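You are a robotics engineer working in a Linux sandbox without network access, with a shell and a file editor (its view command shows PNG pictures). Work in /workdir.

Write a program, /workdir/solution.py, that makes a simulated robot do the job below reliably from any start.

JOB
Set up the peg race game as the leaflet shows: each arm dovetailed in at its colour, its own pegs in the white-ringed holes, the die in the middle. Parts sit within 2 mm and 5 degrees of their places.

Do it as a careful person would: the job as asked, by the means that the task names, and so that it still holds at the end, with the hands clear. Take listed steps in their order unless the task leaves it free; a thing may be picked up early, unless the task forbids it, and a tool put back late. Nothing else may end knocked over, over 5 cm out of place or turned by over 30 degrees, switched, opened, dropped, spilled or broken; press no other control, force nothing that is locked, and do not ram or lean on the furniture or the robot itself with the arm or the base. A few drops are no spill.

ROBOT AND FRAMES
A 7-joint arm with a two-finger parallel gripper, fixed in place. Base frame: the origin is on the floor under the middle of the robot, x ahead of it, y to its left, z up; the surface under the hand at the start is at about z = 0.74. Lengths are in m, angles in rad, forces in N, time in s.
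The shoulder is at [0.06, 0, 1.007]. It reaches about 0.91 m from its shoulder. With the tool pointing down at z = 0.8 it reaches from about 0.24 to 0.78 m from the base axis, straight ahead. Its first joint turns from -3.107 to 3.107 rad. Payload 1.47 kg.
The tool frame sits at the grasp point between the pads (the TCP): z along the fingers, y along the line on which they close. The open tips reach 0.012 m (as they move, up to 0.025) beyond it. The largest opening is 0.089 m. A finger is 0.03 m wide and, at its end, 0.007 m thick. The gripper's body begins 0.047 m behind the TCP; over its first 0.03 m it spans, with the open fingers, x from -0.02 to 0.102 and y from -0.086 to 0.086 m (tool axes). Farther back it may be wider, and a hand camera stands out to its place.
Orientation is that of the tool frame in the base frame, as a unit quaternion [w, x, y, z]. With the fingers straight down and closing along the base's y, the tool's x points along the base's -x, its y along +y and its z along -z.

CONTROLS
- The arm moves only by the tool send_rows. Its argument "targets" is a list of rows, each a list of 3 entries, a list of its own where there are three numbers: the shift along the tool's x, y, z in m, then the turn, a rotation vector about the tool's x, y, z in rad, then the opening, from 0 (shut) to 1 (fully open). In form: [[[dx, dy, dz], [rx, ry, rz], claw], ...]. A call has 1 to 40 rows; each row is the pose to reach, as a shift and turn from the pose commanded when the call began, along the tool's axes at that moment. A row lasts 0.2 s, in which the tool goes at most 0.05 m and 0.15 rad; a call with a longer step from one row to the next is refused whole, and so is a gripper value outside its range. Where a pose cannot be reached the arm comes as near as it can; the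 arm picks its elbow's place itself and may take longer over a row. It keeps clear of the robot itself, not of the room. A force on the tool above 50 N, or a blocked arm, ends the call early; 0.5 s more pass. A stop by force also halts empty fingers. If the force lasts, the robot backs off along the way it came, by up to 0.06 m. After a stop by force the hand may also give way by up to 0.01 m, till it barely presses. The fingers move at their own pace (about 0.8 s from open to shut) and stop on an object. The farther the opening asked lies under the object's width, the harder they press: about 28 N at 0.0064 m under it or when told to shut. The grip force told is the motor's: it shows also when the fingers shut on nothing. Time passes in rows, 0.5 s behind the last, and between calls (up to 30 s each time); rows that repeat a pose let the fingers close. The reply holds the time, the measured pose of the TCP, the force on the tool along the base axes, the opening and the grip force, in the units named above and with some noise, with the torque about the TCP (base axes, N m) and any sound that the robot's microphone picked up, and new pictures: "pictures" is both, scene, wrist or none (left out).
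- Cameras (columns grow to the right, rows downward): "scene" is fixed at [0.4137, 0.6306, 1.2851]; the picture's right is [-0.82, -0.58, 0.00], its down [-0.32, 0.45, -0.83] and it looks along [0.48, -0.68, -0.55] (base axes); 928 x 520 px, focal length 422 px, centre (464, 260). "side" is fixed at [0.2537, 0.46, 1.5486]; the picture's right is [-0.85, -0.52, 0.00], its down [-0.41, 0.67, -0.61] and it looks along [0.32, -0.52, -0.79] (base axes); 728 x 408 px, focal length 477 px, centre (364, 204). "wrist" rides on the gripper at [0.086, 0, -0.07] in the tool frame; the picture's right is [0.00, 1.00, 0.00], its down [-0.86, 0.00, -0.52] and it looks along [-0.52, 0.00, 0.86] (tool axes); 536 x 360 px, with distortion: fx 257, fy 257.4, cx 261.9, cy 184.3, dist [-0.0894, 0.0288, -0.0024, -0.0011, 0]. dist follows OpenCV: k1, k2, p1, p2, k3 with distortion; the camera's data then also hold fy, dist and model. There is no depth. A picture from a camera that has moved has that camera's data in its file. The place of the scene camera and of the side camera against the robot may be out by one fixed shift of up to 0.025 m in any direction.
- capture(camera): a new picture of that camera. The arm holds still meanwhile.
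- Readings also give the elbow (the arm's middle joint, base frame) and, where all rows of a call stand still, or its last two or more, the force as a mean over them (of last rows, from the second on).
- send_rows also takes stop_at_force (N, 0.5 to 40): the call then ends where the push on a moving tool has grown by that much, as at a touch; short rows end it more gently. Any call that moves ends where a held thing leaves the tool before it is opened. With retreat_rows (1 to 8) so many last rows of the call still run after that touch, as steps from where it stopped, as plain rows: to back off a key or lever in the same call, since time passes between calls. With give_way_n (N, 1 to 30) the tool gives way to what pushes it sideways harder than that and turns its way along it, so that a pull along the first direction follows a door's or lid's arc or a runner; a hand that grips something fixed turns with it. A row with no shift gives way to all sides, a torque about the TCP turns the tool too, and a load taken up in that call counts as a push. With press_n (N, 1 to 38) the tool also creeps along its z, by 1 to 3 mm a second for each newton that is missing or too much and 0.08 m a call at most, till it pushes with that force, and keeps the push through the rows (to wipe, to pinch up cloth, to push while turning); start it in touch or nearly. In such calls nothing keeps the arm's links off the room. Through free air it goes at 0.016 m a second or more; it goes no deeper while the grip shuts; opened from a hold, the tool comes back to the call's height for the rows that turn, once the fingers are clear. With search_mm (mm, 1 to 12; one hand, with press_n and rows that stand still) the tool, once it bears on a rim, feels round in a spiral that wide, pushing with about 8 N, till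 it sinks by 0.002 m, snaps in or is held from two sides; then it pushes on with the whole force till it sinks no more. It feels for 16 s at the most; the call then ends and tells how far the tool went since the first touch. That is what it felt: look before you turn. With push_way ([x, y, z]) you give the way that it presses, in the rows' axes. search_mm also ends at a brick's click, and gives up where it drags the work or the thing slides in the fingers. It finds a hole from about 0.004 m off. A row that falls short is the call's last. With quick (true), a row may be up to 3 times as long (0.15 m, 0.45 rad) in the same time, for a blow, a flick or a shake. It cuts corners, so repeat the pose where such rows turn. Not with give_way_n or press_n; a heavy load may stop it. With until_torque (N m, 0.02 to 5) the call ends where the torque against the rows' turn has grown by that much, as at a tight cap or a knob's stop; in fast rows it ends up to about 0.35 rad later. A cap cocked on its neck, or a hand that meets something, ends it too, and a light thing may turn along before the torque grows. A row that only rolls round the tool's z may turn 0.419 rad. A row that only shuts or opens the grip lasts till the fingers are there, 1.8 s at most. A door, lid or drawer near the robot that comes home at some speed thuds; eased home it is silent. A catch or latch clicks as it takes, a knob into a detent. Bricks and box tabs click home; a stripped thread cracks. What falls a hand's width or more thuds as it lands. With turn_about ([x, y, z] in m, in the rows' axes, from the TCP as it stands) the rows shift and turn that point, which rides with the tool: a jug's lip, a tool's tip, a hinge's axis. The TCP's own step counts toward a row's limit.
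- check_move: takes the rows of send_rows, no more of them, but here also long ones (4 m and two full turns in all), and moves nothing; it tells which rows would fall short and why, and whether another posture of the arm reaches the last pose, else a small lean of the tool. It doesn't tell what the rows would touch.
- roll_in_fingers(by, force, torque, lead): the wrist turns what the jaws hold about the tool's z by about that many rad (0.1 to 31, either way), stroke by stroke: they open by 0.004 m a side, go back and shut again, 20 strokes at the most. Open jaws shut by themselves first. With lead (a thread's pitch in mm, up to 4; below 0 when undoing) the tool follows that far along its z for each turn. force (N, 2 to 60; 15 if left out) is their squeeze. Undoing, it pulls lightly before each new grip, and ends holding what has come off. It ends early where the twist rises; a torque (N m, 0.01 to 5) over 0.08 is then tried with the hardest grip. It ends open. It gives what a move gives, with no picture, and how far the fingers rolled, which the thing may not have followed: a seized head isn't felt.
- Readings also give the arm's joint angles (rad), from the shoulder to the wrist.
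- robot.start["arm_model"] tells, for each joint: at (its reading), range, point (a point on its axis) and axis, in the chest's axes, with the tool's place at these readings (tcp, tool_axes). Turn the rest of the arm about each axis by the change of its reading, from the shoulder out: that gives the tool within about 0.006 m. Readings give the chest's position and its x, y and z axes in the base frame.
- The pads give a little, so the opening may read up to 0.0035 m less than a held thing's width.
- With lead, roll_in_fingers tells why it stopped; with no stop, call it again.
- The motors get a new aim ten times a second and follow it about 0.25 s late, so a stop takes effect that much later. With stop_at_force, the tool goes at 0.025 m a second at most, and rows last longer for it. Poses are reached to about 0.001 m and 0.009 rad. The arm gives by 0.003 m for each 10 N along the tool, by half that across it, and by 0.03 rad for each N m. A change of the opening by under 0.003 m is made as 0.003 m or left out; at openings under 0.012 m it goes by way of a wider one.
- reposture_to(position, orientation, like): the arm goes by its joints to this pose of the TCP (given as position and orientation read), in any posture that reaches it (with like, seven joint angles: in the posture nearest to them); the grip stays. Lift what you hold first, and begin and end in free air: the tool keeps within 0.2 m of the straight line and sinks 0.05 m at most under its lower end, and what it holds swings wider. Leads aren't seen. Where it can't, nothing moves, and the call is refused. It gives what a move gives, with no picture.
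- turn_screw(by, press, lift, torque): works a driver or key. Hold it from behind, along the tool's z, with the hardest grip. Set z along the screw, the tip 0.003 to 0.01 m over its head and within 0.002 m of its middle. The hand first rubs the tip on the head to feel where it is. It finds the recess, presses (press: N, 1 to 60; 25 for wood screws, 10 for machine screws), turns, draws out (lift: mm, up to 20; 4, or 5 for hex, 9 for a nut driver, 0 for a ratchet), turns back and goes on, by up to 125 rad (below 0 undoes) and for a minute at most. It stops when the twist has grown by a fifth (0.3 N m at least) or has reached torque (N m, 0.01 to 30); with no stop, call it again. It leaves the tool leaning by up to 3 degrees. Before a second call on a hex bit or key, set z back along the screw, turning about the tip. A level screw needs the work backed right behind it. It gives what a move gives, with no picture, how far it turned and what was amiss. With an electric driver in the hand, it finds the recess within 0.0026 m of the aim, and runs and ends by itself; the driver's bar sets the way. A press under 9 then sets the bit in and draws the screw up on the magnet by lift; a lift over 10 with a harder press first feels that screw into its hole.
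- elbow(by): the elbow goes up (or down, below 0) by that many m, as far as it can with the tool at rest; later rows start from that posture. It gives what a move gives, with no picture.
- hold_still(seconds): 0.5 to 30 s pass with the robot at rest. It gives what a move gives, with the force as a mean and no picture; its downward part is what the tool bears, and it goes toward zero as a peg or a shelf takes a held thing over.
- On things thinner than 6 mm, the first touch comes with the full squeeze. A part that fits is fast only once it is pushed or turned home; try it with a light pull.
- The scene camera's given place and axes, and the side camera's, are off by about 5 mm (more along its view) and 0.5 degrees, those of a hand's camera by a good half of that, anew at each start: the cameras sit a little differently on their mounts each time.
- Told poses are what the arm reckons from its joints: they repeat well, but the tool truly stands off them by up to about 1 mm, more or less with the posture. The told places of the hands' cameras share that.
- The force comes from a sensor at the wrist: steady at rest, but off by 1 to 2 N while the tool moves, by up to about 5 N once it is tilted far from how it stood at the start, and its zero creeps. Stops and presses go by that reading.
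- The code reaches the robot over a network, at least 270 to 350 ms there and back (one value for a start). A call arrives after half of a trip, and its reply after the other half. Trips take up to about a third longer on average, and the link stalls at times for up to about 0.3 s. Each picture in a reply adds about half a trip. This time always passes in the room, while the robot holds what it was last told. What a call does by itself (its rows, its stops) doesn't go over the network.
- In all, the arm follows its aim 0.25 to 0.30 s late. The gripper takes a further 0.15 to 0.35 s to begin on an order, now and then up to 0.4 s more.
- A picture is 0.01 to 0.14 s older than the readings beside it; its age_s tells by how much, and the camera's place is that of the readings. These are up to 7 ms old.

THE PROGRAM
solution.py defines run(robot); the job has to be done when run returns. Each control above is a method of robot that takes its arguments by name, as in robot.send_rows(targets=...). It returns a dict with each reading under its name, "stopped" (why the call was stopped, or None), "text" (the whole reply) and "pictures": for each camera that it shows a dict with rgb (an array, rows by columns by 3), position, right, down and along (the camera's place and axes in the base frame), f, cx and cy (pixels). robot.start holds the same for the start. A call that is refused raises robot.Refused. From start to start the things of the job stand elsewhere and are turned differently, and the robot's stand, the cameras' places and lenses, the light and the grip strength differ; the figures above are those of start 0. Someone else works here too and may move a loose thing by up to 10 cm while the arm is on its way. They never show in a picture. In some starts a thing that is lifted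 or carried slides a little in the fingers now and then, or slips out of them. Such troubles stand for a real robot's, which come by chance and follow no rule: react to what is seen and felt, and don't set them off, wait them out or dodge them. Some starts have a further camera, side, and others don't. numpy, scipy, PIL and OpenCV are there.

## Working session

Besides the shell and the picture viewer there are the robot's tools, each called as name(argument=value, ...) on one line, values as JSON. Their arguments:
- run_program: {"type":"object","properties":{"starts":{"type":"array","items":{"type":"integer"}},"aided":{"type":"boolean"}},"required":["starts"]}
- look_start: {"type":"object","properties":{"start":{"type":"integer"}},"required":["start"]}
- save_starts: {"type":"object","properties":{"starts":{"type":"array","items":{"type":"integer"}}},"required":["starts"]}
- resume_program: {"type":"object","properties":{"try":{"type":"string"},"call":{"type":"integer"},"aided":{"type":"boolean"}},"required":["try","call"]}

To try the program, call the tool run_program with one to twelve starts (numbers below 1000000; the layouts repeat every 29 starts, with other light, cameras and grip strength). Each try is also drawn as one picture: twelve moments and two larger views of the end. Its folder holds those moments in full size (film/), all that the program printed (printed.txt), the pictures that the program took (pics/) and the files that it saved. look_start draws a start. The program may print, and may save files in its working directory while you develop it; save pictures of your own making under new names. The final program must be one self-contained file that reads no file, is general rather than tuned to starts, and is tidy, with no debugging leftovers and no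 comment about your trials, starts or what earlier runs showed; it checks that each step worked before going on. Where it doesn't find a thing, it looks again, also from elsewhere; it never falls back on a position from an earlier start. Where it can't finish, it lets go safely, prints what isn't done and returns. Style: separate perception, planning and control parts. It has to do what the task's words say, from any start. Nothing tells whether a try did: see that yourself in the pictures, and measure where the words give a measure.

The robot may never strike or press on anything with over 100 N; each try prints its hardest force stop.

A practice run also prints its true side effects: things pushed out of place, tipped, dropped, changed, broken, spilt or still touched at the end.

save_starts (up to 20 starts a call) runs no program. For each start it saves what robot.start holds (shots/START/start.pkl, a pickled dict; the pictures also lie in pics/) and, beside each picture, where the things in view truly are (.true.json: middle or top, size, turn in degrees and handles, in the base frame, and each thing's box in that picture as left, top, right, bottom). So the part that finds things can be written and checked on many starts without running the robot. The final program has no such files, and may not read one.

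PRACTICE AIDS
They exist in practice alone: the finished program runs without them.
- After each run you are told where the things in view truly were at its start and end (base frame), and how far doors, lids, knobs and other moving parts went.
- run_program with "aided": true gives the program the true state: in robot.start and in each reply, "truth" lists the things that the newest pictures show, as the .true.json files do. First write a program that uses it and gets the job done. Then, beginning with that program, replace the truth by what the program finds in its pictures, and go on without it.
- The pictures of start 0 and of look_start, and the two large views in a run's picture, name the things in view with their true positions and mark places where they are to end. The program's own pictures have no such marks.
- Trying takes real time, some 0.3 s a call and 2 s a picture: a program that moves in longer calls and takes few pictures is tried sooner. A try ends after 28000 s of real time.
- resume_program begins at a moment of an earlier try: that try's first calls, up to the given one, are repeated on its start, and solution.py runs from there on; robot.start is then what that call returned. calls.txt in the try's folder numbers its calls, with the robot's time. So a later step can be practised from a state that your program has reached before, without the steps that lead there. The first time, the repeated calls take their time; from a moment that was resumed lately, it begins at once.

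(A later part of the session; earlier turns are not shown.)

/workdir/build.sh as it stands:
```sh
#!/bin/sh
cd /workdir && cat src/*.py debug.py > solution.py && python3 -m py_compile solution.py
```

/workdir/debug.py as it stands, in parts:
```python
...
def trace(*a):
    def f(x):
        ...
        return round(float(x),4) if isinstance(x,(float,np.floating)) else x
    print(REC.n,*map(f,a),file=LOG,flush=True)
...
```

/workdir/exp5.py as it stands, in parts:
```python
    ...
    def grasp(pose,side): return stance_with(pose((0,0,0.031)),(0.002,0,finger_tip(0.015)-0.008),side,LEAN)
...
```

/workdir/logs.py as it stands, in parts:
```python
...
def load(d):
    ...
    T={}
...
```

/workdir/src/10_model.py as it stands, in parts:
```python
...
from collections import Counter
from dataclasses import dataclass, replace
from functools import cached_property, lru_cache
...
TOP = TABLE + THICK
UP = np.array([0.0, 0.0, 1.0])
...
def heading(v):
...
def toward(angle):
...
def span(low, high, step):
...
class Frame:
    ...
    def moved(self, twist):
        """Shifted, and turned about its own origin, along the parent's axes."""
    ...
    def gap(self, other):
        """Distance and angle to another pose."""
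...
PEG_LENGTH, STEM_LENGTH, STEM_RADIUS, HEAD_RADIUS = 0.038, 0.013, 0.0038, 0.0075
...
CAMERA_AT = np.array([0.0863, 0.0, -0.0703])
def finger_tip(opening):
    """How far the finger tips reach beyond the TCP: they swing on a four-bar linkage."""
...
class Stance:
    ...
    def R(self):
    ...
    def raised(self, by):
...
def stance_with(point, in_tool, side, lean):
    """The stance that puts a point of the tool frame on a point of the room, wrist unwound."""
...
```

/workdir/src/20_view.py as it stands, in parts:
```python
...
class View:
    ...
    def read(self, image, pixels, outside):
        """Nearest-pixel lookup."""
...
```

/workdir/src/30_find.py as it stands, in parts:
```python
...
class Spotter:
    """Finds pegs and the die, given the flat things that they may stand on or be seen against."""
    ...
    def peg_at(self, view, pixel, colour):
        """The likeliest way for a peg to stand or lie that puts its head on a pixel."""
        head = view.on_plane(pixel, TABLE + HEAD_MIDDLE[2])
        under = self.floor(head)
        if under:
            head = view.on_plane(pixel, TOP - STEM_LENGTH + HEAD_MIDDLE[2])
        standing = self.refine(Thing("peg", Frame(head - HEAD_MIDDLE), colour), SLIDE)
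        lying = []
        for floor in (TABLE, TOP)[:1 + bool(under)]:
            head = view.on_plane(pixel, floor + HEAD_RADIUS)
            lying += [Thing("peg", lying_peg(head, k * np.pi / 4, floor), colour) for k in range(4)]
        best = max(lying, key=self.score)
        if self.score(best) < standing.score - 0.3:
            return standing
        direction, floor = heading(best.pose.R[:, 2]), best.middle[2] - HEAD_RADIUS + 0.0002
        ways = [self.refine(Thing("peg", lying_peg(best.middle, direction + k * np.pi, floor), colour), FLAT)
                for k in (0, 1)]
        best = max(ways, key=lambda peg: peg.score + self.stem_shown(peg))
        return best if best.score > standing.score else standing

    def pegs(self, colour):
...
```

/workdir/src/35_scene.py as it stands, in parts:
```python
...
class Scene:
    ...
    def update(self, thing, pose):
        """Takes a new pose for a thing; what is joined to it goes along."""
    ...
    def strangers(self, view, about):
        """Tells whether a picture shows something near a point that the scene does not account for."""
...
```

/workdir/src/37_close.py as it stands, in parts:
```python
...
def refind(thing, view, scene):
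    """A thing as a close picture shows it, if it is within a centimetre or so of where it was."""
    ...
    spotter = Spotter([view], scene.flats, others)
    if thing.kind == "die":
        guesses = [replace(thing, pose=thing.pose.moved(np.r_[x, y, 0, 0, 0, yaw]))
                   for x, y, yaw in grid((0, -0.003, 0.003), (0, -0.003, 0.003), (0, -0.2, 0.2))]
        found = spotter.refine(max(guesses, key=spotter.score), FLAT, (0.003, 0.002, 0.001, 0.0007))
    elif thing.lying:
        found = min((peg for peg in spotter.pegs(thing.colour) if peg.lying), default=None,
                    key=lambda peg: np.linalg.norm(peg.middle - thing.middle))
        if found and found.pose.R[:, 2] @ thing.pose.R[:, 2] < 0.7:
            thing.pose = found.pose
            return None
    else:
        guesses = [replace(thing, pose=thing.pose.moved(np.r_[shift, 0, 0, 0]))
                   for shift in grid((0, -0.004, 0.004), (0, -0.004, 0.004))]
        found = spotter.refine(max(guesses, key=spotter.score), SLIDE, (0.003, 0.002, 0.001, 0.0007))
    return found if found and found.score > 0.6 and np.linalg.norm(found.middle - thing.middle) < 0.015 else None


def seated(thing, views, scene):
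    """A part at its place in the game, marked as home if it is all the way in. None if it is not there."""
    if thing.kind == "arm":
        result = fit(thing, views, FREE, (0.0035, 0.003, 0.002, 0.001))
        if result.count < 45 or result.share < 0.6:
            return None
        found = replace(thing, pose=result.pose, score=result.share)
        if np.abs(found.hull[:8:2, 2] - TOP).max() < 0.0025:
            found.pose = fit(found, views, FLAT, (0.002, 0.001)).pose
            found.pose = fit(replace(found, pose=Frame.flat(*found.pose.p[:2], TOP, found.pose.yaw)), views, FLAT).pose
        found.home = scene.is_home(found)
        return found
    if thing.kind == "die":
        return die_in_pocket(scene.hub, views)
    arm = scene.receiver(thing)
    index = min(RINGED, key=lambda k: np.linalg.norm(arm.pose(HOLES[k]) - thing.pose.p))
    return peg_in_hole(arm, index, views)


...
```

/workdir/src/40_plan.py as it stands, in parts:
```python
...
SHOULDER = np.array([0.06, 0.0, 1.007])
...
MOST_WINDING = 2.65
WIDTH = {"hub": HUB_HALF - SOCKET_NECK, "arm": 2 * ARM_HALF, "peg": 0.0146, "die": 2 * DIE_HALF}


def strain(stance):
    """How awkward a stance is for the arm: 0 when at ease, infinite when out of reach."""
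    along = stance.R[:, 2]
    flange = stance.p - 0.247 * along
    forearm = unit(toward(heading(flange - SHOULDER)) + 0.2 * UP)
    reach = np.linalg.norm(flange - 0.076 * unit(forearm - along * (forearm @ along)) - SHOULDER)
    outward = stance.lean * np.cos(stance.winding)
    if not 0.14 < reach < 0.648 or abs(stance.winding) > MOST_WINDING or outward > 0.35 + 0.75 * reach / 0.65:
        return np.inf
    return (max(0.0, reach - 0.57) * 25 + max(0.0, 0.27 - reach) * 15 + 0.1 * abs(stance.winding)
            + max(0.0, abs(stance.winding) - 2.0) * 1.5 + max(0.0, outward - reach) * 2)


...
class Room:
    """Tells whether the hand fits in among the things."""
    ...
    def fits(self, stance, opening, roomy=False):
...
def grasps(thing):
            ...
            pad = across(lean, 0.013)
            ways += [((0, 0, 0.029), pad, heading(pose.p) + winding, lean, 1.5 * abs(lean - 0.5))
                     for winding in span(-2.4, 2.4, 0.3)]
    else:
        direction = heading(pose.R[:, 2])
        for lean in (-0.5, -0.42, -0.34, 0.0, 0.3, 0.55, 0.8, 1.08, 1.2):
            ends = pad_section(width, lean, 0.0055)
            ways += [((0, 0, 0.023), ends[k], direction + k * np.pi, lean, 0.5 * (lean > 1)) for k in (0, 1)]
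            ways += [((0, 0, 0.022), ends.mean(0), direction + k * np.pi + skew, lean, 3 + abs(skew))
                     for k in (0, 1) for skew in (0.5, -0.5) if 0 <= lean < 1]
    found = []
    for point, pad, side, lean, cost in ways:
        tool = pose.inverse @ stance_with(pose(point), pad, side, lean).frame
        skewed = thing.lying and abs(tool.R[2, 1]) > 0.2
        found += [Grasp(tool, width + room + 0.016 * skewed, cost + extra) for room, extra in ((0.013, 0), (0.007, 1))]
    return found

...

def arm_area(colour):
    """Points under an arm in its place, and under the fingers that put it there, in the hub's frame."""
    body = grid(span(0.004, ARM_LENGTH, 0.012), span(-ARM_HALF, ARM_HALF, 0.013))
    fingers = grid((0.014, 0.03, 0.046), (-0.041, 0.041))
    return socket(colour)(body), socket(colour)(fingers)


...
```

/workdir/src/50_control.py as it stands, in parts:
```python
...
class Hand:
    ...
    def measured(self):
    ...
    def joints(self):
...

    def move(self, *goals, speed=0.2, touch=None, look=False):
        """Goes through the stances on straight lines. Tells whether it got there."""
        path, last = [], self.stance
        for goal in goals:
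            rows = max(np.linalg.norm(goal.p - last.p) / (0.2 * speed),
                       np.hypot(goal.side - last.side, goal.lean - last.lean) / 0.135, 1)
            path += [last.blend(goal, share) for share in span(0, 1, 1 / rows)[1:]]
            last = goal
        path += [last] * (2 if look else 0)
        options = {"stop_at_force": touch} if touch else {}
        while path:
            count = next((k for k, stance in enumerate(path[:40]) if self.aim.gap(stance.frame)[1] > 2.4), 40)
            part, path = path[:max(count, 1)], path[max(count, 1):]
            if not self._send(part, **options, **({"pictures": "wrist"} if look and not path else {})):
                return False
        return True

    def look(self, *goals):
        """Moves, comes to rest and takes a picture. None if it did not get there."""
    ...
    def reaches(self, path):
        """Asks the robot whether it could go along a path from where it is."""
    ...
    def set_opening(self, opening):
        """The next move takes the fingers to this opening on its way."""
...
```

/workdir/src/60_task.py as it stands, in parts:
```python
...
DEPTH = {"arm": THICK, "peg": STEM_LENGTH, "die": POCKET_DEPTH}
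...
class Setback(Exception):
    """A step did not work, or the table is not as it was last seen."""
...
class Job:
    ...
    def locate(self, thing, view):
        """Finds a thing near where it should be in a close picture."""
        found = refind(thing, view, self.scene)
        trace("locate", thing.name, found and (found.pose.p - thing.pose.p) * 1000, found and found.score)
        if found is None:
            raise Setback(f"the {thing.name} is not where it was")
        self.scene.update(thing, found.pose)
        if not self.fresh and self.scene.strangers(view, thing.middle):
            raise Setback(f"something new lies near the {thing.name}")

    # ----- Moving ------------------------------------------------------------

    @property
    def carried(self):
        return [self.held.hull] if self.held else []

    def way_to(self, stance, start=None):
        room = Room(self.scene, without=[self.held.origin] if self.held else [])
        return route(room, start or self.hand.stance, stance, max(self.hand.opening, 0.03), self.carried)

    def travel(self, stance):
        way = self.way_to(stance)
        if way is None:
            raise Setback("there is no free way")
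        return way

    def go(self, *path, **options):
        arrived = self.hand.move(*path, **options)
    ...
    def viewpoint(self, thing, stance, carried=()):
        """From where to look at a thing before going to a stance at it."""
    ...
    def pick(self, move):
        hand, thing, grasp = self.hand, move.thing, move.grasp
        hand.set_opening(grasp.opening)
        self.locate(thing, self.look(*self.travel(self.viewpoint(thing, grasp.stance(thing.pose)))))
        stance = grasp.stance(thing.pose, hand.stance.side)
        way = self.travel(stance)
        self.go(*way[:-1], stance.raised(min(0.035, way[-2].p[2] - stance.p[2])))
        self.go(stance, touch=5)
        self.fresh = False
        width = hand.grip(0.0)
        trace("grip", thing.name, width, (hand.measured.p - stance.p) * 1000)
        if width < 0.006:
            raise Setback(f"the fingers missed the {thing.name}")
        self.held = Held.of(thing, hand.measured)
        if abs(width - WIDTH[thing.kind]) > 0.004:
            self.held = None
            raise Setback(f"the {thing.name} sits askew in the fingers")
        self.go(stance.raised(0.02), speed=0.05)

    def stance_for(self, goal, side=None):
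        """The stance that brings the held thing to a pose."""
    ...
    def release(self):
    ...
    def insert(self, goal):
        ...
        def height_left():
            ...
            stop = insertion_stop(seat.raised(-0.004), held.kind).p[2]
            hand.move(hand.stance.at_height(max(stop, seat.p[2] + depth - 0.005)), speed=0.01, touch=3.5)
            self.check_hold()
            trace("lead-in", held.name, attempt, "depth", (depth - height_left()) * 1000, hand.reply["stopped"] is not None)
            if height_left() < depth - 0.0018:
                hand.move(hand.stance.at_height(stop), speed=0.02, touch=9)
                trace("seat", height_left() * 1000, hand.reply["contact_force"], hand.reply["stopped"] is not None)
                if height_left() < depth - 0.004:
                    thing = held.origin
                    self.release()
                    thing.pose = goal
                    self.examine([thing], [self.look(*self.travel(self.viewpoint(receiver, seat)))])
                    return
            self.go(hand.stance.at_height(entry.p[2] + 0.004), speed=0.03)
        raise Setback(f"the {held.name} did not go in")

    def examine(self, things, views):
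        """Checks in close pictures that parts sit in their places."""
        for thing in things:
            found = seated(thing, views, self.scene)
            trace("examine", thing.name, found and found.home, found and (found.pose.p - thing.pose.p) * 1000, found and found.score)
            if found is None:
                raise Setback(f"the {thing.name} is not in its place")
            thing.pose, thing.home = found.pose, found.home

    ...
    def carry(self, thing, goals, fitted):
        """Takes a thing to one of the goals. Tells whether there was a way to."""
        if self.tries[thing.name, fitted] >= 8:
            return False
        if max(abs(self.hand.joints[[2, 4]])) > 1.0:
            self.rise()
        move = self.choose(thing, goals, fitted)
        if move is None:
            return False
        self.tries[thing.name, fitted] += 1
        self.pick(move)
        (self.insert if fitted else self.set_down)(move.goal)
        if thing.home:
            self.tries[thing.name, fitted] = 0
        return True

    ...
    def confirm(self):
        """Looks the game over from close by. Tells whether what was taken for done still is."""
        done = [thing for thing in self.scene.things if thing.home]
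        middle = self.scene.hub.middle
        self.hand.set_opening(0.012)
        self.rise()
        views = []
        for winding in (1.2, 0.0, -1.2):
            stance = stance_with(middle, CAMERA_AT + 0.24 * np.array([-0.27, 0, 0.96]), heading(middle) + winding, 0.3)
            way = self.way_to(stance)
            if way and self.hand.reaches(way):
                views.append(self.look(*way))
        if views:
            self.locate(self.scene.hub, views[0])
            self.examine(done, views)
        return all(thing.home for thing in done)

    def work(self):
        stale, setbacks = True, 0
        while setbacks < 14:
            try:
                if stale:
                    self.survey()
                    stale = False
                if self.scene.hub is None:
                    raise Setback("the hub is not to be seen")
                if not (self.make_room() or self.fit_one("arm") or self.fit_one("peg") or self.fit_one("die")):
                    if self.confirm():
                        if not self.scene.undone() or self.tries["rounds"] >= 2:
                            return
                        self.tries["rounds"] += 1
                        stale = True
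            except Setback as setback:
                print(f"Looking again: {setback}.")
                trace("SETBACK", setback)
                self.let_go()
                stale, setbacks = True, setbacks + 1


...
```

View /workdir/v/a.png

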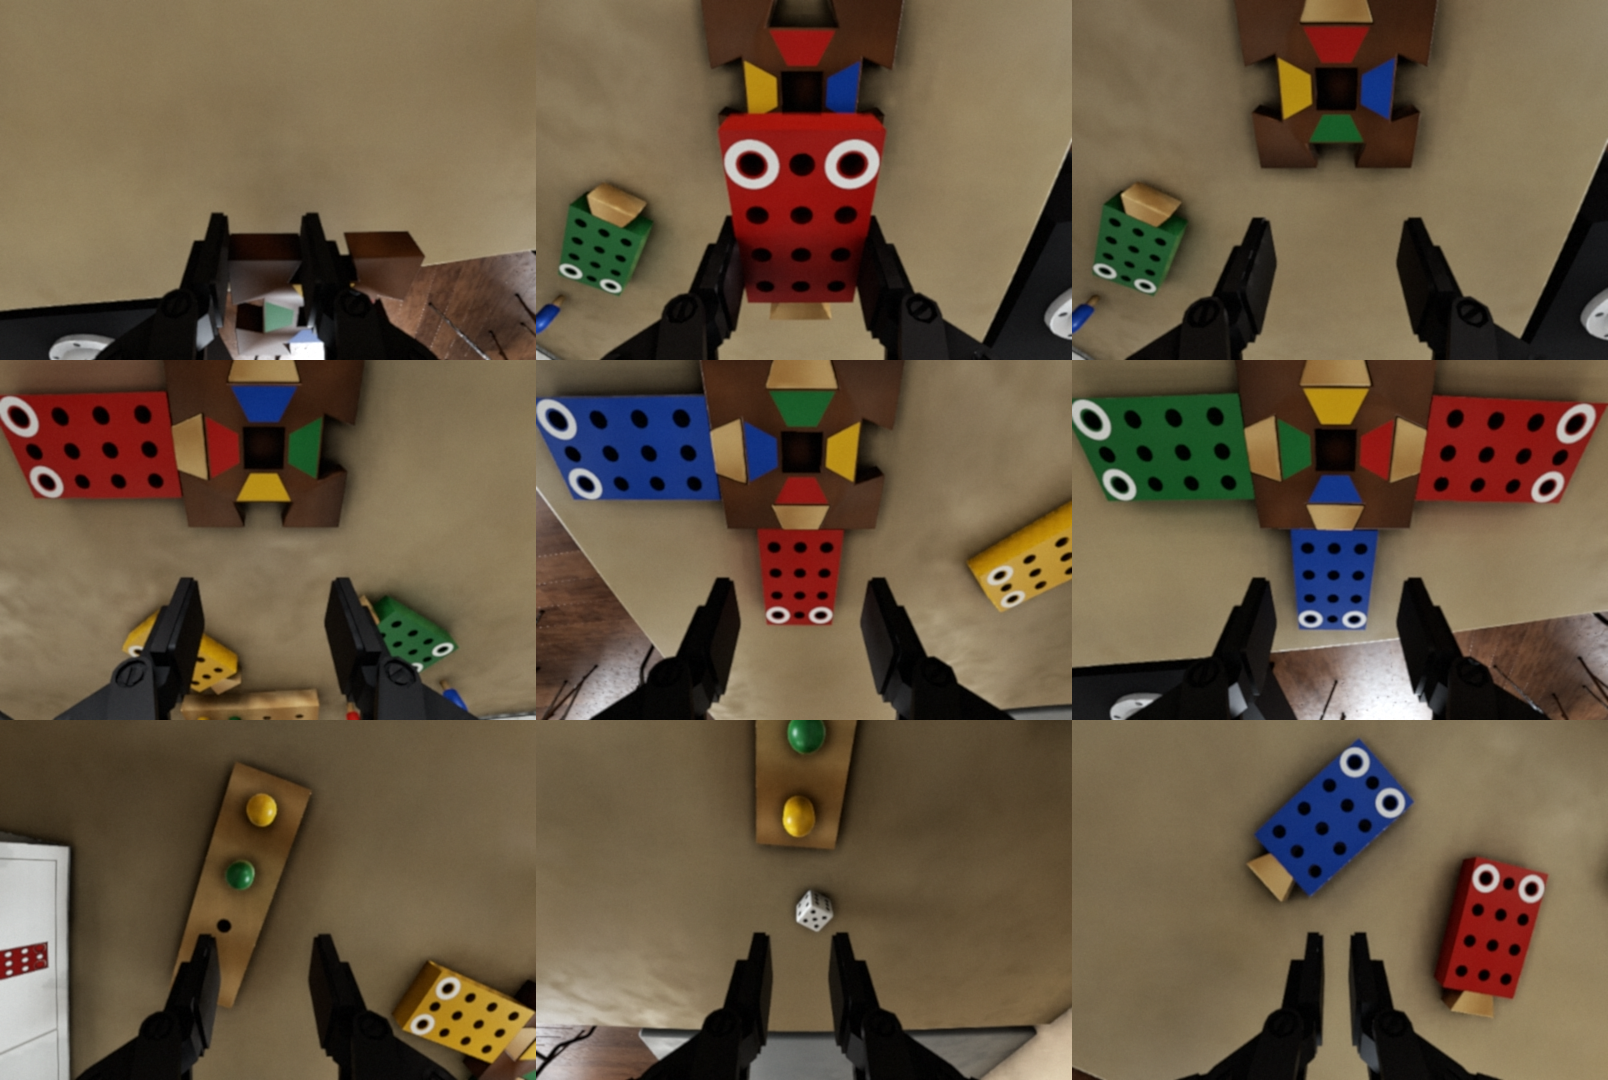

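```bash
cd /workdir && for d in runs/011_* runs/012_*; do echo $d $(stat -c '%w' $d | cut -c12-19) $(stat -c '%y' $d/log.pkl | cut -c12-19) $(stat -c '%y' $d/film.png | cut -c12-19) $(ls $d/pics | wc -l) $(tail -1 $d/calls.txt | cut -c1-60); done; ls -la --time-style=full-iso runs/012_start0/pics | sed -n '4,12p'; python3 - <<'E'
from logs import *
import numpy as np
np.set_printoptions(suppress=True,precision=3,linewidth=200)
L=load('012_start0')
for n,k,kw,r in L[41:67]+L[84:104]:
    if k!='check_move': print(n,k,len(kw.get('targets',[])),round(r['t'],1),np.array(r.get('position',0)),np.array(r.get('joint angles',0)),(r.get('stopped') or '')[:60], 'PIC' if r.get('pictures') else '')
print(L[100][3]['text']);print(L[168][3]['text'])
E
```

```text
runs/011_start34 19:40:57 19:42:01 00:00:00 32 17 39.8 s check_move
runs/011_start37 19:40:56 19:42:02 00:00:00 32 17 41.6 s check_move
runs/011_start38 19:40:55 19:42:01 00:00:00 32 17 43.2 s check_move
runs/011_start41 19:41:37 19:42:43 00:00:00 32 17 42.0 s check_move
runs/011_start48 19:40:55 19:41:59 00:00:00 32 17 40.8 s check_move
runs/012_start0 20:00:00 20:20:55 00:00:00 410 314 818.9 s reposture_to
-rw-r--r-- 1 agent agent    197 1970-01-01 00:00:00.000000000 +0000 000_scene.json
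-rw-r--r-- 1 agent agent 731562 1970-01-01 00:00:00.000000000 +0000 000_scene.png
-rw-r--r-- 1 agent agent    197 1970-01-01 00:00:00.000000000 +0000 000_side.json
-rw-r--r-- 1 agent agent 510682 1970-01-01 00:00:00.000000000 +0000 000_side.png
-rw-r--r-- 1 agent agent    278 1970-01-01 00:00:00.000000000 +0000 000_wrist.json
-rw-r--r-- 1 agent agent 249210 1970-01-01 00:00:00.000000000 +0000 000_wrist.png
-rw-r--r-- 1 agent agent    281 1970-01-01 00:00:00.000000000 +0000 002_wrist.json
-rw-r--r-- 1 agent agent 238472 1970-01-01 00:00:00.000000000 +0000 002_wrist.png
-rw-r--r-- 1 agent agent    280 1970-01-01 00:00:00.000000000 +0000 004_wrist.json
42 send_rows 12 119.3 [ 0.477 -0.013  0.825] [ 0.024  0.061 -0.052  2.428  0.002  0.649  0.487]  PIC
43 send_rows 5 121.4 [ 0.582 -0.039  0.804] [-0.016  0.401 -0.063  2.018  0.035  0.723  0.417]  
44 send_rows 1 123.6 [ 0.581 -0.039  0.767] [-0.017  0.475 -0.058  2.032  0.044  0.637  0.412]  
45 send_rows 1 125.5 [ 0.581 -0.039  0.768] [-0.017  0.473 -0.058  2.032  0.044  0.639  0.412]  
46 send_rows 2 126.8 [ 0.581 -0.039  0.788] [-0.016  0.431 -0.061  2.028  0.038  0.682  0.415]  
47 send_rows 15 130.7 [ 0.298 -0.257  0.825] [-0.454 -0.148 -0.38   2.655 -0.093  0.632 -0.576]  PIC
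48 send_rows 5 132.7 [ 0.405 -0.246  0.797] [-0.342  0.161 -0.271  2.407  0.063  0.588 -0.485]  
49 send_rows 1 135.0 [ 0.404 -0.246  0.768] [-0.354  0.239 -0.253  2.417  0.108  0.504 -0.517] stopped in row 1: the force on the tool changed by as much a 
50 send_rows 1 136.4 [ 0.404 -0.247  0.768] [-0.356  0.241 -0.253  2.412  0.108  0.506 -0.518]  
51 send_rows 2 137.8 [ 0.403 -0.246  0.798] [-0.342  0.155 -0.272  2.41   0.061  0.59  -0.485]  
52 send_rows 7 140.0 [ 0.299 -0.256  0.825] [-0.443 -0.148 -0.382  2.651 -0.108  0.637 -0.555]  PIC
54 send_rows 16 145.2 [0.367 0.075 0.825] [ 0.08  -0.26   0.171  2.772  0.07   0.628 -0.059]  PIC
55 send_rows 4 147.1 [0.409 0.085 0.8  ] [ 0.059 -0.035  0.183  2.639  0.005  0.539 -0.012]  
56 send_rows 1 149.3 [0.409 0.085 0.765] [ 0.059  0.079  0.176  2.651 -0.044  0.415  0.024]  
57 send_rows 1 151.3 [0.409 0.085 0.765] [ 0.059  0.079  0.176  2.651 -0.044  0.414  0.024]  
58 send_rows 2 152.7 [0.409 0.086 0.786] [ 0.059  0.012  0.183  2.646 -0.012  0.485  0.003]  
59 send_rows 19 157.3 [ 0.364 -0.21   0.825] [-0.449 -0.079 -0.159  2.59  -0.017  0.632  1.147]  PIC
60 send_rows 6 159.8 [ 0.34  -0.341  0.794] [-0.593  0.216 -0.284  2.347  0.11   0.592  0.775]  
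61 send_rows 2 161.0 [ 0.34  -0.34   0.786] [-0.595  0.236 -0.281  2.349  0.12   0.574  0.768]  
62 send_rows 4 162.7 [ 0.341 -0.34   0.779] [-0.599  0.257 -0.276  2.349  0.134  0.552  0.759]  
63 send_rows 5 164.5 [ 0.341 -0.341  0.766] [-0.604  0.295 -0.267  2.346  0.152  0.52   0.747]  
64 send_rows 1 166.4 [ 0.341 -0.341  0.766] [-0.604  0.293 -0.265  2.347  0.155  0.518  0.744]  
65 send_rows 2 167.7 [ 0.341 -0.34   0.791] [-0.586  0.222 -0.288  2.349  0.115  0.583  0.773]  
66 send_rows 8 170.1 [ 0.363 -0.209  0.825] [-0.415 -0.08  -0.19   2.594 -0.024  0.63   1.152]  PIC
86 send_rows 29 226.9 [0.386 0.239 0.825] [ 0.091  0.033  0.543  2.466 -0.031  0.651  1.04 ]  PIC
87 send_rows 4 228.8 [0.427 0.223 0.8  ] [ 0.065  0.182  0.475  2.386 -0.15   0.604  1.038]  
88 send_rows 1 231.1 [0.427 0.223 0.764] [ 0.099  0.283  0.426  2.391 -0.244  0.508  1.108]  
89 send_rows 1 233.2 [0.427 0.223 0.765] [ 0.099  0.281  0.426  2.393 -0.244  0.506  1.108]  
90 send_rows 2 234.5 [0.427 0.223 0.785] [ 0.08   0.223  0.454  2.391 -0.188  0.56   1.068]  
91 send_rows 20 239.5 [ 0.458 -0.176  0.824] [-0.323  0.117 -0.093  2.358  0.01   0.67   2.276]  
92 send_rows 8 241.9 [ 0.412 -0.277  0.825] [-0.419  0.155 -0.246  2.307  0.056  0.686  2.599]  PIC
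93 send_rows 6 245.0 [ 0.28  -0.255  0.793] [-0.6   -0.084 -0.264  2.721 -0.052  0.503  2.485]  
94 send_rows 2 247.0 [ 0.278 -0.255  0.785] [-0.6   -0.059 -0.267  2.728 -0.04   0.471  2.473]  
95 send_rows 2 248.3 [ 0.28  -0.255  0.785] [-0.599 -0.054 -0.265  2.724 -0.038  0.471  2.475]  
96 send_rows 2 249.5 [ 0.279 -0.255  0.786] [-0.6   -0.058 -0.267  2.728 -0.04   0.471  2.473]  
97 send_rows 2 250.8 [ 0.279 -0.254  0.785] [-0.599 -0.058 -0.267  2.73  -0.04   0.469  2.475]  
98 send_rows 2 252.0 [ 0.279 -0.255  0.784] [-0.599 -0.054 -0.267  2.726 -0.038  0.469  2.473]  
99 send_rows 4 253.7 [ 0.279 -0.254  0.778] [-0.597 -0.031 -0.267  2.73  -0.026  0.443  2.466]  
100 send_rows 5 255.7 [ 0.279 -0.254  0.765] [-0.592  0.019 -0.265  2.731  0.009  0.393  2.44 ] stopped in row 5: the force on the tool changed by as much a 
101 send_rows 1 257.3 [ 0.279 -0.254  0.765] [-0.592  0.019 -0.265  2.731  0.007  0.393  2.44 ]  
102 send_rows 2 258.7 [ 0.279 -0.255  0.795] [-0.599 -0.094 -0.269  2.724 -0.056  0.51   2.487]  
103 send_rows 8 261.1 [ 0.413 -0.276  0.825] [-0.494  0.154 -0.171  2.307  0.038  0.686  2.613]  PIC
t: 255.7
position: [0.2789, -0.2544, 0.7647]
orientation: [-0.002, 0.081, 0.997, 0.0]
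contact_force: [-0.1, 0.3, -0.2]
moment: [-0.03, -0.05, 0.01]
opening: 0.052
finger_force: 27.3
joint angles: [-0.592, 0.019, -0.265, 2.731, 0.009, 0.393, 2.44]
elbow: [0.0992, -0.0429, 1.2989]
joints allow a turn about the tool's z of: [0.524, -5.411]
chest position: [-0.0, -0.0, 1.0068]
chest axes: [[1.0, 0.0, 0.0], [0.0, 1.0, 0.0], [0.0, 0.0, 1.0]]
stopped in row 5: the force on the tool changed by as much as was asked; the commanded pose now lies on the row's line, as far along as the tool got
t: 429.8
position: [0.3703, -0.1632, 0.7658]
orientation: [0.012, 0.761, 0.649, -0.015]
contact_force: [-0.3, 0.1, -0.7]
moment: [-0.01, -0.04, 0.01]
opening: 0.052
finger_force: 27.8
joint angles: [-0.819, 0.054, 0.333, 2.69, -0.14, 0.393, -1.77]
elbow: [0.1169, -0.0361, 1.2969]
joints allow a turn about the tool's z of: [4.712, -1.222]
chest position: [-0.0, -0.0, 1.0068]
chest axes: [[1.0, 0.0, 0.0], [0.0, 1.0, 0.0], [0.0, 0.0, 1.0]]
stopped in row 5: the force on the tool changed by as much as was asked; the commanded pose now lies on the row's line, as far along as the tool got
```

```bash
cd /workdir && python3 - <<'E'
import re
def sub(f,a,b,n=1):
    s=open(f).read(); assert s.count(a)>=1,(f,a); open(f,'w').write(s.replace(a,b) if n==0 else s.replace(a,b,n))
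# elbow
f='src/50_control.py'
sub(f,'''        while path:
            count = next((k for k, stance in enumerate(path[:40]) if self.aim.gap(stance.frame)[1] > 2.4), 40)
            part, path = path[:max(count, 1)], path[max(count, 1):]
''','''        while path:
            swing = [abs(heading(stance.p) - heading(self.aim.p)) for stance in path[:40]]
            count = next((k for k, stance in enumerate(path[1:40], 1)
                          if self.aim.gap(stance.frame)[1] > 2.4 or swing[k] > 0.8), 40)
            part, path = path[:count], path[count:]
            if max(swing) > 0.15:
                self.lift_elbow()
''')
sub(f,'''    def move(self, *goals''','''    def lift_elbow(self):
        """On its way round the base the arm lets its elbow drift to one side; this brings it back up."""
        across = np.cross(UP, toward(heading(wrist_of(self.stance) - SHOULDER)))
        if abs((np.array(self.reply["elbow"]) - SHOULDER) @ across) > 0.07:
            with suppress(self.robot.Refused):
                before = self.measured
                self.reply = self.robot.elbow(by=0.3)
                trace("elbow", self.joints, (self.measured.p - before.p) * 1000, self.reply["t"])

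    def move(self, *goals''')
sub('src/10_model.py','from dataclasses','from contextlib import suppress\nfrom dataclasses')
f='src/40_plan.py'
sub(f,'''def strain(stance):''','''def wrist_of(stance):
    return stance.p - 0.247 * stance.R[:, 2]


def strain(stance):''')
sub(f,'''    along = stance.R[:, 2]
    flange = stance.p - 0.247 * along
''','''    along, flange = stance.R[:, 2], wrist_of(stance)
''')
sub(f,'''            ways += [((0, 0, 0.022), ends.mean(0)''','''            ways += [((0, 0, 0.024), ends[1 - k], direction + k * np.pi, lean, 2) for k in (0, 1) if 0 <= lean < 1]
            ways += [((0, 0, 0.022), ends.mean(0)''')
sub(f,'''def arm_area(colour):''','''def pressing(scene, thing):
    """The easiest stance in which one shut finger's end rests on a part's top. None if there is no room."""
    room, point = Room(scene, without=[thing]), thing.pose(CROWN[thing.kind])
    stances = [stance_with(point, (0, 0.0035, finger_tip(0.0)), heading(point) + winding, 0.0)
               for winding in span(-2.4, 2.4, 0.3)]
    return min((stance for stance in stances if room.fits(stance.raised(0.002), 0.0)), key=strain, default=None)


def arm_area(colour):''')
sub(f,'''WIDTH = {''','''CROWN = {"arm": (0.004, 0, 0), "peg": (0, 0, PEG_LENGTH), "die": (0, 0, 0)}
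WIDTH = {''')
# standing prior
f='src/30_find.py'
sub(f,'''        return best if best.score > standing.score else standing
''','''        return best if best.score > standing.score + 0.15 * (floor > TOP - 0.001) else standing
''')
f='src/37_close.py'
sub(f,'''        if found and found.pose.R[:, 2] @ thing.pose.R[:, 2] < 0.7:
            thing.pose = found.pose
            return None
''','''        if found and found.pose.R[:, 2] @ thing.pose.R[:, 2] < 0.7:
            return None
''')
sub(f,'''def seated(thing''','''def nearest_peg(peg, views, scene):
    """The nearest peg of its colour, standing or lying, that close pictures show and that is not a known other."""
    others = [other for other in scene.pegs if other is not peg]
    found = [seen for seen in Spotter(views, scene.flats, [other for other in others if other.home]).pegs(peg.colour)
             if seen.score > 0.62 and np.linalg.norm(seen.middle - peg.middle) < 0.12
             and all(np.linalg.norm((seen.middle - other.middle)[:2]) > 0.012 for other in others)]
    return min(found, key=lambda seen: np.linalg.norm(seen.middle - peg.middle), default=None)


def seated(thing''')
f='src/60_task.py'
sub(f,'''        trace("locate", thing.name, found and (found.pose.p - thing.pose.p) * 1000, found and found.score)
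        if found is None:
            raise Setback(f"the {thing.name} is not where it was")
        self.scene.update(thing, found.pose)
        if not self.fresh and self.scene.strangers(view, thing.middle):
            raise Setback(f"something new lies near the {thing.name}")
''','''        trace("locate", thing.name, found and (found.pose.p - thing.pose.p) * 1000, found and found.score)
        as_expected = found is not None
        if found is None and thing.kind == "peg":
            found = nearest_peg(thing, self.look_around(thing.middle), self.scene)
            trace("inspect", found and (found.lying, found.middle, found.score))
        if found is None:
            raise Setback(f"the {thing.name} is not where it was")
        self.scene.update(thing, found.pose)
        if not self.fresh and self.scene.strangers(view, thing.middle):
            raise Setback(f"something new lies near the {thing.name}")
        return as_expected

    def look_around(self, point):
        """Pictures of a spot from up to three sides."""
        views = []
        for winding in (-1.0, 0.0, 1.0):
            stances = [stance_with(point, CAMERA_AT + 0.24 * np.array([-0.27, 0, 0.96]), heading(point) + winding * share, lean)
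                       for share, lean in ((1.2, 0.3), (0.7, 0.6), (0.35, 0.9))]
            ways = (self.way_to(stance) for stance in stances if strain(stance) < np.inf)
            way = next((way for way in ways if way and self.hand.reaches(way)), None)
            if way:
                views.append(self.look(*way))
        return views
''')
sub(f,'''"""Finds a thing near where it should be in a close picture."""''','''"""Finds a thing anew in a close picture. Tells whether it lay much as expected."""''')
sub(f,'''        self.locate(thing, self.look(*self.travel(self.viewpoint(thing, grasp.stance(thing.pose)))))
        stance = grasp.stance(thing.pose, hand.stance.side)
        way = self.travel(stance)
        self.go(*way[:-1], stance.raised(min(0.035, way[-2].p[2] - stance.p[2])))
''','''        if not self.locate(thing, self.look(*self.travel(self.viewpoint(thing, grasp.stance(thing.pose))))):
            return False
        stance = grasp.stance(thing.pose, hand.stance.side)
        way = self.travel(stance)
        view = self.look(*way[:-1], stance.raised(min(0.035, way[-2].p[2] - stance.p[2])))
        seen = refind(thing, view, self.scene)
        trace("hover", seen and (seen.pose.p - thing.pose.p) * 1000, seen and seen.score)
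''')
sub(f,'''        self.go(stance.raised(0.02), speed=0.05)
''','''        self.go(stance.raised(0.02), speed=0.05)
        return True
''')
sub(f,'''        self.pick(move)
        (self.insert if fitted else self.set_down)(move.goal)
''','''        if self.pick(move):
            (self.insert if fitted else self.set_down)(move.goal)
''')
sub(f,'''                    thing = held.origin
                    self.release()
                    thing.pose = goal
                    self.examine([thing], [self.look(*self.travel(self.viewpoint(receiver, seat)))])
                    return
''','''                    thing, bottomed = held.origin, abs(height_left()) < 0.0012
                    self.release()
                    thing.pose = goal
                    self.examine([thing], [self.look(*self.travel(self.viewpoint(thing, seat)))])
                    if not (bottomed and thing.home):
                        self.press(thing, goal)
                    return
''')
sub(f,'''    def examine(self''','''    def press(self, thing, goal):
        """Pushes a part home with a finger's end, and feels how far down it is."""
        hand = self.hand
        thing.pose = goal
        stance = pressing(self.scene, thing)
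        if stance:
            hand.set_opening(0.0)
            self.go(*self.travel(stance.raised(DEPTH[thing.kind] + 0.003)))
            hand.move(stance.raised(-0.004), speed=0.02, touch=8)
            left = hand.measured.p[2] - stance.p[2]
            trace("press", thing.name, left * 1000, hand.reply["stopped"] is not None)
            hand.set_opening(0.012)
            self.go(stance.raised(0.03), speed=0.08)
            thing.pose, thing.home = goal.moved(np.r_[max(left, 0) * UP, 0, 0, 0]), left < 0.002

    def examine(self''')
sub(f,'''        views = []
        for winding in (1.2, 0.0, -1.2):
            stance = stance_with(middle, CAMERA_AT + 0.24 * np.array([-0.27, 0, 0.96]), heading(middle) + winding, 0.3)
            way = self.way_to(stance)
            if way and self.hand.reaches(way):
                views.append(self.look(*way))
''','''        views = self.look_around(middle)
''')
sub(f,'''        if max(abs(self.hand.joints[[2, 4]])) > 1.0:
''','''        if abs(self.hand.joints[4]) > 1.2:
''')
sub(f,'while setbacks < 14','while setbacks < 5')
E
./build.sh && python3 t_plan.py 011_start34
```

```text
011_start34 [ 0.3937 -0.2054  0.758 ]
   hub  r 0.57 n=52 take w -0.5 l 0.00 put w 0.5 l 0.00 r 0.47 open 0.046 0.0s
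   green arm  r 0.46 n=38 take w -0.3 l 0.00 put w 2.1 l 0.00 r 0.40 open 0.065 0.0s
   yellow arm  r 0.52 n=38 take w 0.4 l 0.00 put w 0.6 l 0.00 r 0.51 open 0.065 0.0s
   red arm  r 0.58 n=36 take w -0.5 l 0.00 put w -0.8 l 0.00 r 0.49 open 0.065 0.0s
   blue arm  r 0.68 n=37 take w -1.1 l 0.00 put w 0.8 l 0.00 r 0.39 open 0.065 0.0s
   yellow peg NONE True
   yellow peg _ r 0.81 n=4 take w -0.4 l 0.80 put w 1.2 l 0.80 r 0.46 open 0.028 0.0s
   yellow peg _ r 0.46 n=20 take w 1.2 l -0.34 put w 1.2 l 1.18 r 0.53 open 0.028 0.1s
   red peg  r 0.65 n=80 take w 0.9 l 0.55 put w -0.9 l 0.55 r 0.53 open 0.028 0.3s
   red peg  r 0.67 n=80 take w 0.6 l 0.55 put w 0.9 l 0.55 r 0.51 open 0.028 0.2s
   blue peg  r 0.68 n=80 take w -0.6 l 0.55 put w 1.5 l 0.55 r 0.37 open 0.028 0.3s
   blue peg  r 0.73 n=80 take w 0.9 l 0.55 put w 2.3 l 0.55 r 0.35 open 0.028 0.2s
   yellow peg  r 0.75 n=80 take w 0.3 l 0.55 put w -0.9 l 0.55 r 0.55 open 0.028 0.2s
   green peg  r 0.77 n=80 take w -0.3 l 0.55 put w 1.4 l 0.55 r 0.40 open 0.028 0.3s
   green peg  r 0.89 n=48 take w 0.0 l 0.75 put w 1.8 l 0.75 r 0.37 open 0.028 0.1s
   die  r 0.67 n=48 take w 0.2 l 0.00 put w 0.7 l 0.00 r 0.44 open 0.032 0.0s
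```

run_program(starts=[0,31,34,37], aided=true)

```text
start 0: the program ran to its end; ended at 450 s after 202 calls; force stops 0; side effects: none; picture: runs/013_start0/film.png
truly, at the start (base frame, m): game hub middle [0.527, -0.041, 0.749], turned -29.0 degrees; game arm middle [0.415, 0.087, 0.749], turned -76.0 degrees; game arm middle [0.525, -0.364, 0.749], turned 123.0 degrees; game arm middle [0.528, -0.178, 0.749], turned -43.0 degrees; game arm middle [0.433, 0.221, 0.749], turned -112.0 degrees; game peg middle [0.543, 0.271, 0.759], turned 71.0 degrees; game peg middle [0.626, 0.319, 0.759], turned 120.0 degrees; game peg middle [0.65, 0.116, 0.764], turned -112.0 degrees; game peg middle [0.774, 0.203, 0.759], turned -136.0 degrees; game peg middle [0.657, -0.212, 0.759], turned -166.0 degrees; game peg middle [0.631, -0.107, 0.759], turned 139.0 degrees; game peg middle [0.632, -0.344, 0.764], turned -94.0 degrees; game peg middle [0.629, -0.38, 0.764], turned -94.0 degrees; game die middle [0.642, -0.455, 0.749], turned 57.0 degrees; peg block middle [0.633, -0.326, 0.749], turned -94.0 degrees
truly, at the end (base frame, m): game hub middle [0.354, -0.286, 0.749], turned 0.0 degrees; game arm middle [0.354, -0.367, 0.749], turned 180.0 degrees; game arm middle [0.436, -0.285, 0.749], turned -89.0 degrees; game arm middle [0.354, -0.204, 0.749], turned 0.0 degrees; game arm middle [0.272, -0.286, 0.749], turned 90.0 degrees; game peg middle [0.371, -0.164, 0.764], turned 42.0 degrees; game peg middle [0.626, 0.319, 0.759], turned 120.0 degrees; game peg middle [0.65, 0.116, 0.764], turned -112.0 degrees; game peg middle [0.774, 0.203, 0.759], turned -136.0 degrees; game peg middle [0.657, -0.212, 0.759], turned -166.0 degrees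; game peg middle [0.281, -0.31, 0.765], turned 47.0 degrees; game peg middle [0.632, -0.344, 0.764], turned -94.0 degrees; game peg middle [0.629, -0.38, 0.764], turned -94.0 degrees; game die middle [0.642, -0.455, 0.749], turned 57.0 degrees
Looking again: the hub slipped out of the fingers.
Looking again: the hub is not where it was.
Looking again: the arm did not get to where it was to look.
Looking again: the arm did not get to where it was to look.
Looking again: the arm did not get to where it was to look.
Not done: green peg not in its place; blue peg not in its place; blue peg not in its place; red peg not in its place; red peg not in its place; yellow peg not in its place; yellow peg not in its place; die not in its place

start 31: the program ran to its end; ended at 557 s after 256 calls; force stops 0; side effects: none; picture: runs/013_start31/film.png
truly, at the start (base frame, m): game hub middle [0.557, -0.028, 0.749], turned -145.0 degrees; game arm middle [0.507, 0.14, 0.749], turned -118.0 degrees; game arm middle [0.436, -0.4, 0.749], turned 94.0 degrees; game arm middle [0.45, -0.236, 0.749], turned 72.0 degrees; game arm middle [0.651, 0.315, 0.749], turned 121.0 degrees; game peg middle [0.871, 0.177, 0.759], turned 40.0 degrees; game peg middle [0.86, 0.126, 0.759], turned 68.0 degrees; game peg middle [0.694, 0.146, 0.764], turned -92.0 degrees; game peg middle [0.677, 0.04, 0.759], turned -109.0 degrees; game peg middle [0.653, -0.355, 0.759], turned 108.0 degrees; game peg middle [0.708, -0.26, 0.764], turned -91.0 degrees; game peg middle [0.695, -0.401, 0.759], turned 90.0 degrees; game peg middle [0.653, -0.287, 0.759], turned -174.0 degrees; game die middle [0.51, -0.538, 0.749], turned -4.0 degrees
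truly, at the end (base frame, m): game hub middle [0.454, -0.06, 0.749], turned 130.0 degrees; game arm middle [0.516, -0.008, 0.749], turned -50.0 degrees; game arm middle [0.401, 0.003, 0.749], turned 40.0 degrees; game arm middle [0.391, -0.112, 0.749], turned 130.0 degrees; game arm middle [0.506, -0.122, 0.749], turned -140.0 degrees; game peg middle [0.349, -0.125, 0.764], turned 160.0 degrees; game peg middle [0.536, 0.031, 0.764], turned 68.0 degrees; game peg middle [0.388, 0.044, 0.764], turned 138.0 degrees; game peg middle [0.545, -0.142, 0.764], turned -39.0 degrees; game peg middle [0.557, 0.005, 0.764], turned 48.0 degrees; game peg middle [0.52, -0.163, 0.764], turned -1.0 degrees; game peg middle [0.371, -0.15, 0.764], turned 9.0 degrees; game peg middle [0.362, 0.023, 0.764], turned -43.0 degrees; game die middle [0.453, -0.059, 0.759], turned 40.0 degrees
The game is set up.

start 34: the program ran to its end; ended at 614 s after 290 calls; force stops 0; side effects: none; picture: runs/013_start34/film.png
truly, at the start (base frame, m): game hub middle [0.44, -0.359, 0.749], turned -65.0 degrees; game arm middle [0.565, -0.07, 0.749], turned -124.0 degrees; game arm middle [0.229, -0.46, 0.749], turned -133.0 degrees; game arm middle [0.268, -0.369, 0.749], turned -162.0 degrees; game arm middle [0.68, -0.011, 0.749], turned 27.0 degrees; game peg middle [0.874, -0.176, 0.759], turned 71.0 degrees; game peg middle [0.613, -0.229, 0.759], turned 96.0 degrees; game peg middle [0.741, -0.3, 0.748], turned 52.0 degrees; game peg middle [0.633, -0.363, 0.759], turned 94.0 degrees; game peg middle [0.498, -0.449, 0.759], turned -94.0 degrees; game peg middle [0.431, -0.528, 0.764], turned -136.0 degrees; game peg middle [0.423, -0.637, 0.759],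 turned 80.0 degrees; game peg middle [0.355, -0.66, 0.759], turned 71.0 degrees; game die middle [0.306, -0.59, 0.749], turned -140.0 degrees; peg block middle [0.418, -0.54, 0.749], turned -136.0 degrees
truly, at the end (base frame, m): game hub middle [0.393, -0.208, 0.749], turned -80.0 degrees; game arm middle [0.313, -0.222, 0.749], turned 100.0 degrees; game arm middle [0.407, -0.288, 0.749], turned -169.0 degrees; game arm middle [0.473, -0.195, 0.749], turned -80.0 degrees; game arm middle [0.38, -0.128, 0.749], turned 9.0 degrees; game peg middle [0.874, -0.176, 0.759], turned 71.0 degrees; game peg middle [0.276, -0.245, 0.764], turned -155.0 degrees; game peg middle [0.741, -0.3, 0.748], turned 52.0 degrees; game peg middle [0.358, -0.091, 0.764], turned 13.0 degrees; game peg middle [0.271, -0.212, 0.764], turned 84.0 degrees; game peg middle [0.39, -0.086, 0.764], turned -37.0 degrees; game peg middle [0.273, -0.401, 0.747], turned 87.0 degrees; game peg middle [0.432, -0.324, 0.764], turned 132.0 degrees; game die middle [0.306, -0.59, 0.749], turned -140.0 degrees; peg block middle [0.418, -0.54, 0.749], turned -136.0 degrees
Looking again: the arm did not get to where it was to look.
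Looking again: the green arm is not where it was.
Looking again: the arm did not get to where it was to look.
Looking again: the arm did not get to where it was to look.
Looking again: the green peg did not go in.
Not done: green peg not in its place; green peg not in its place; yellow peg not in its place; die not in its place

start 37: the program ran to its end; ended at 624 s after 253 calls; force stops 0; side effects: none; picture: runs/013_start37/film.png
truly, at the start (base frame, m): game hub middle [0.582, 0.091, 0.749], turned 179.0 degrees; game arm middle [0.436, 0.197, 0.749], turned -98.0 degrees; game arm middle [0.421, -0.259, 0.749], turned -4.0 degrees; game arm middle [0.542, -0.068, 0.749], turned -5.0 degrees; game arm middle [0.422, 0.302, 0.749], turned -141.0 degrees; game peg middle [0.673, 0.359, 0.747], turned -17.0 degrees; game peg middle [0.562, 0.268, 0.759], turned 122.0 degrees; game peg middle [0.781, 0.285, 0.759], turned 170.0 degrees; game peg middle [0.72, 0.247, 0.759], turned 152.0 degrees; game peg middle [0.549, -0.281, 0.759], turned 116.0 degrees; game peg middle [0.637, -0.166, 0.759], turned -95.0 degrees; game peg middle [0.598, -0.374, 0.759], turned 25.0 degrees; game peg middle [0.561, -0.328, 0.759], turned 75.0 degrees; game die middle [0.553, -0.485, 0.749], turned -35.0 degrees; peg block middle [0.667, 0.236, 0.749], turned -93.0 degrees; game leaflet middle [0.832, -0.027, 0.873], turned -94.0 degrees
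truly, at the end (base frame, m): game hub middle [0.367, -0.04, 0.749], turned 130.0 degrees; game arm middle [0.429, 0.013, 0.749], turned -49.0 degrees; game arm middle [0.314, 0.022, 0.749], turned 41.0 degrees; game arm middle [0.305, -0.093, 0.749], turned 130.0 degrees; game arm middle [0.42, -0.102, 0.749], turned -139.0 degrees; game peg middle [0.392, 0.194, 0.747], turned 167.0 degrees; game peg middle [0.562, 0.268, 0.759], turned 122.0 degrees; game peg middle [0.781, 0.285, 0.759], turned 170.0 degrees; game peg middle [0.72, 0.247, 0.759], turned 152.0 degrees; game peg middle [0.549, -0.281, 0.759], turned 116.0 degrees; game peg middle [0.637, -0.166, 0.759], turned -95.0 degrees; game peg middle [0.598, -0.374, 0.759], turned 25.0 degrees; game peg middle [0.561, -0.328, 0.759], turned 75.0 degrees; game die middle [0.553, -0.485, 0.749], turned -35.0 degrees
Looking again: the red arm is not where it was.
Looking again: something new lies near the green arm.
Looking again: the blue arm is not where it was.
Looking again: the red arm is not where it was.
Looking again: the red arm is not where it was.
Not done: blue arm not in its place; red arm not in its place; green peg not in its place; green peg not in its place; blue peg not in its place; blue peg not in its place; red peg not in its place; red peg not in its place; yellow peg not in its place; yellow peg not in its place; die not in its place
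```

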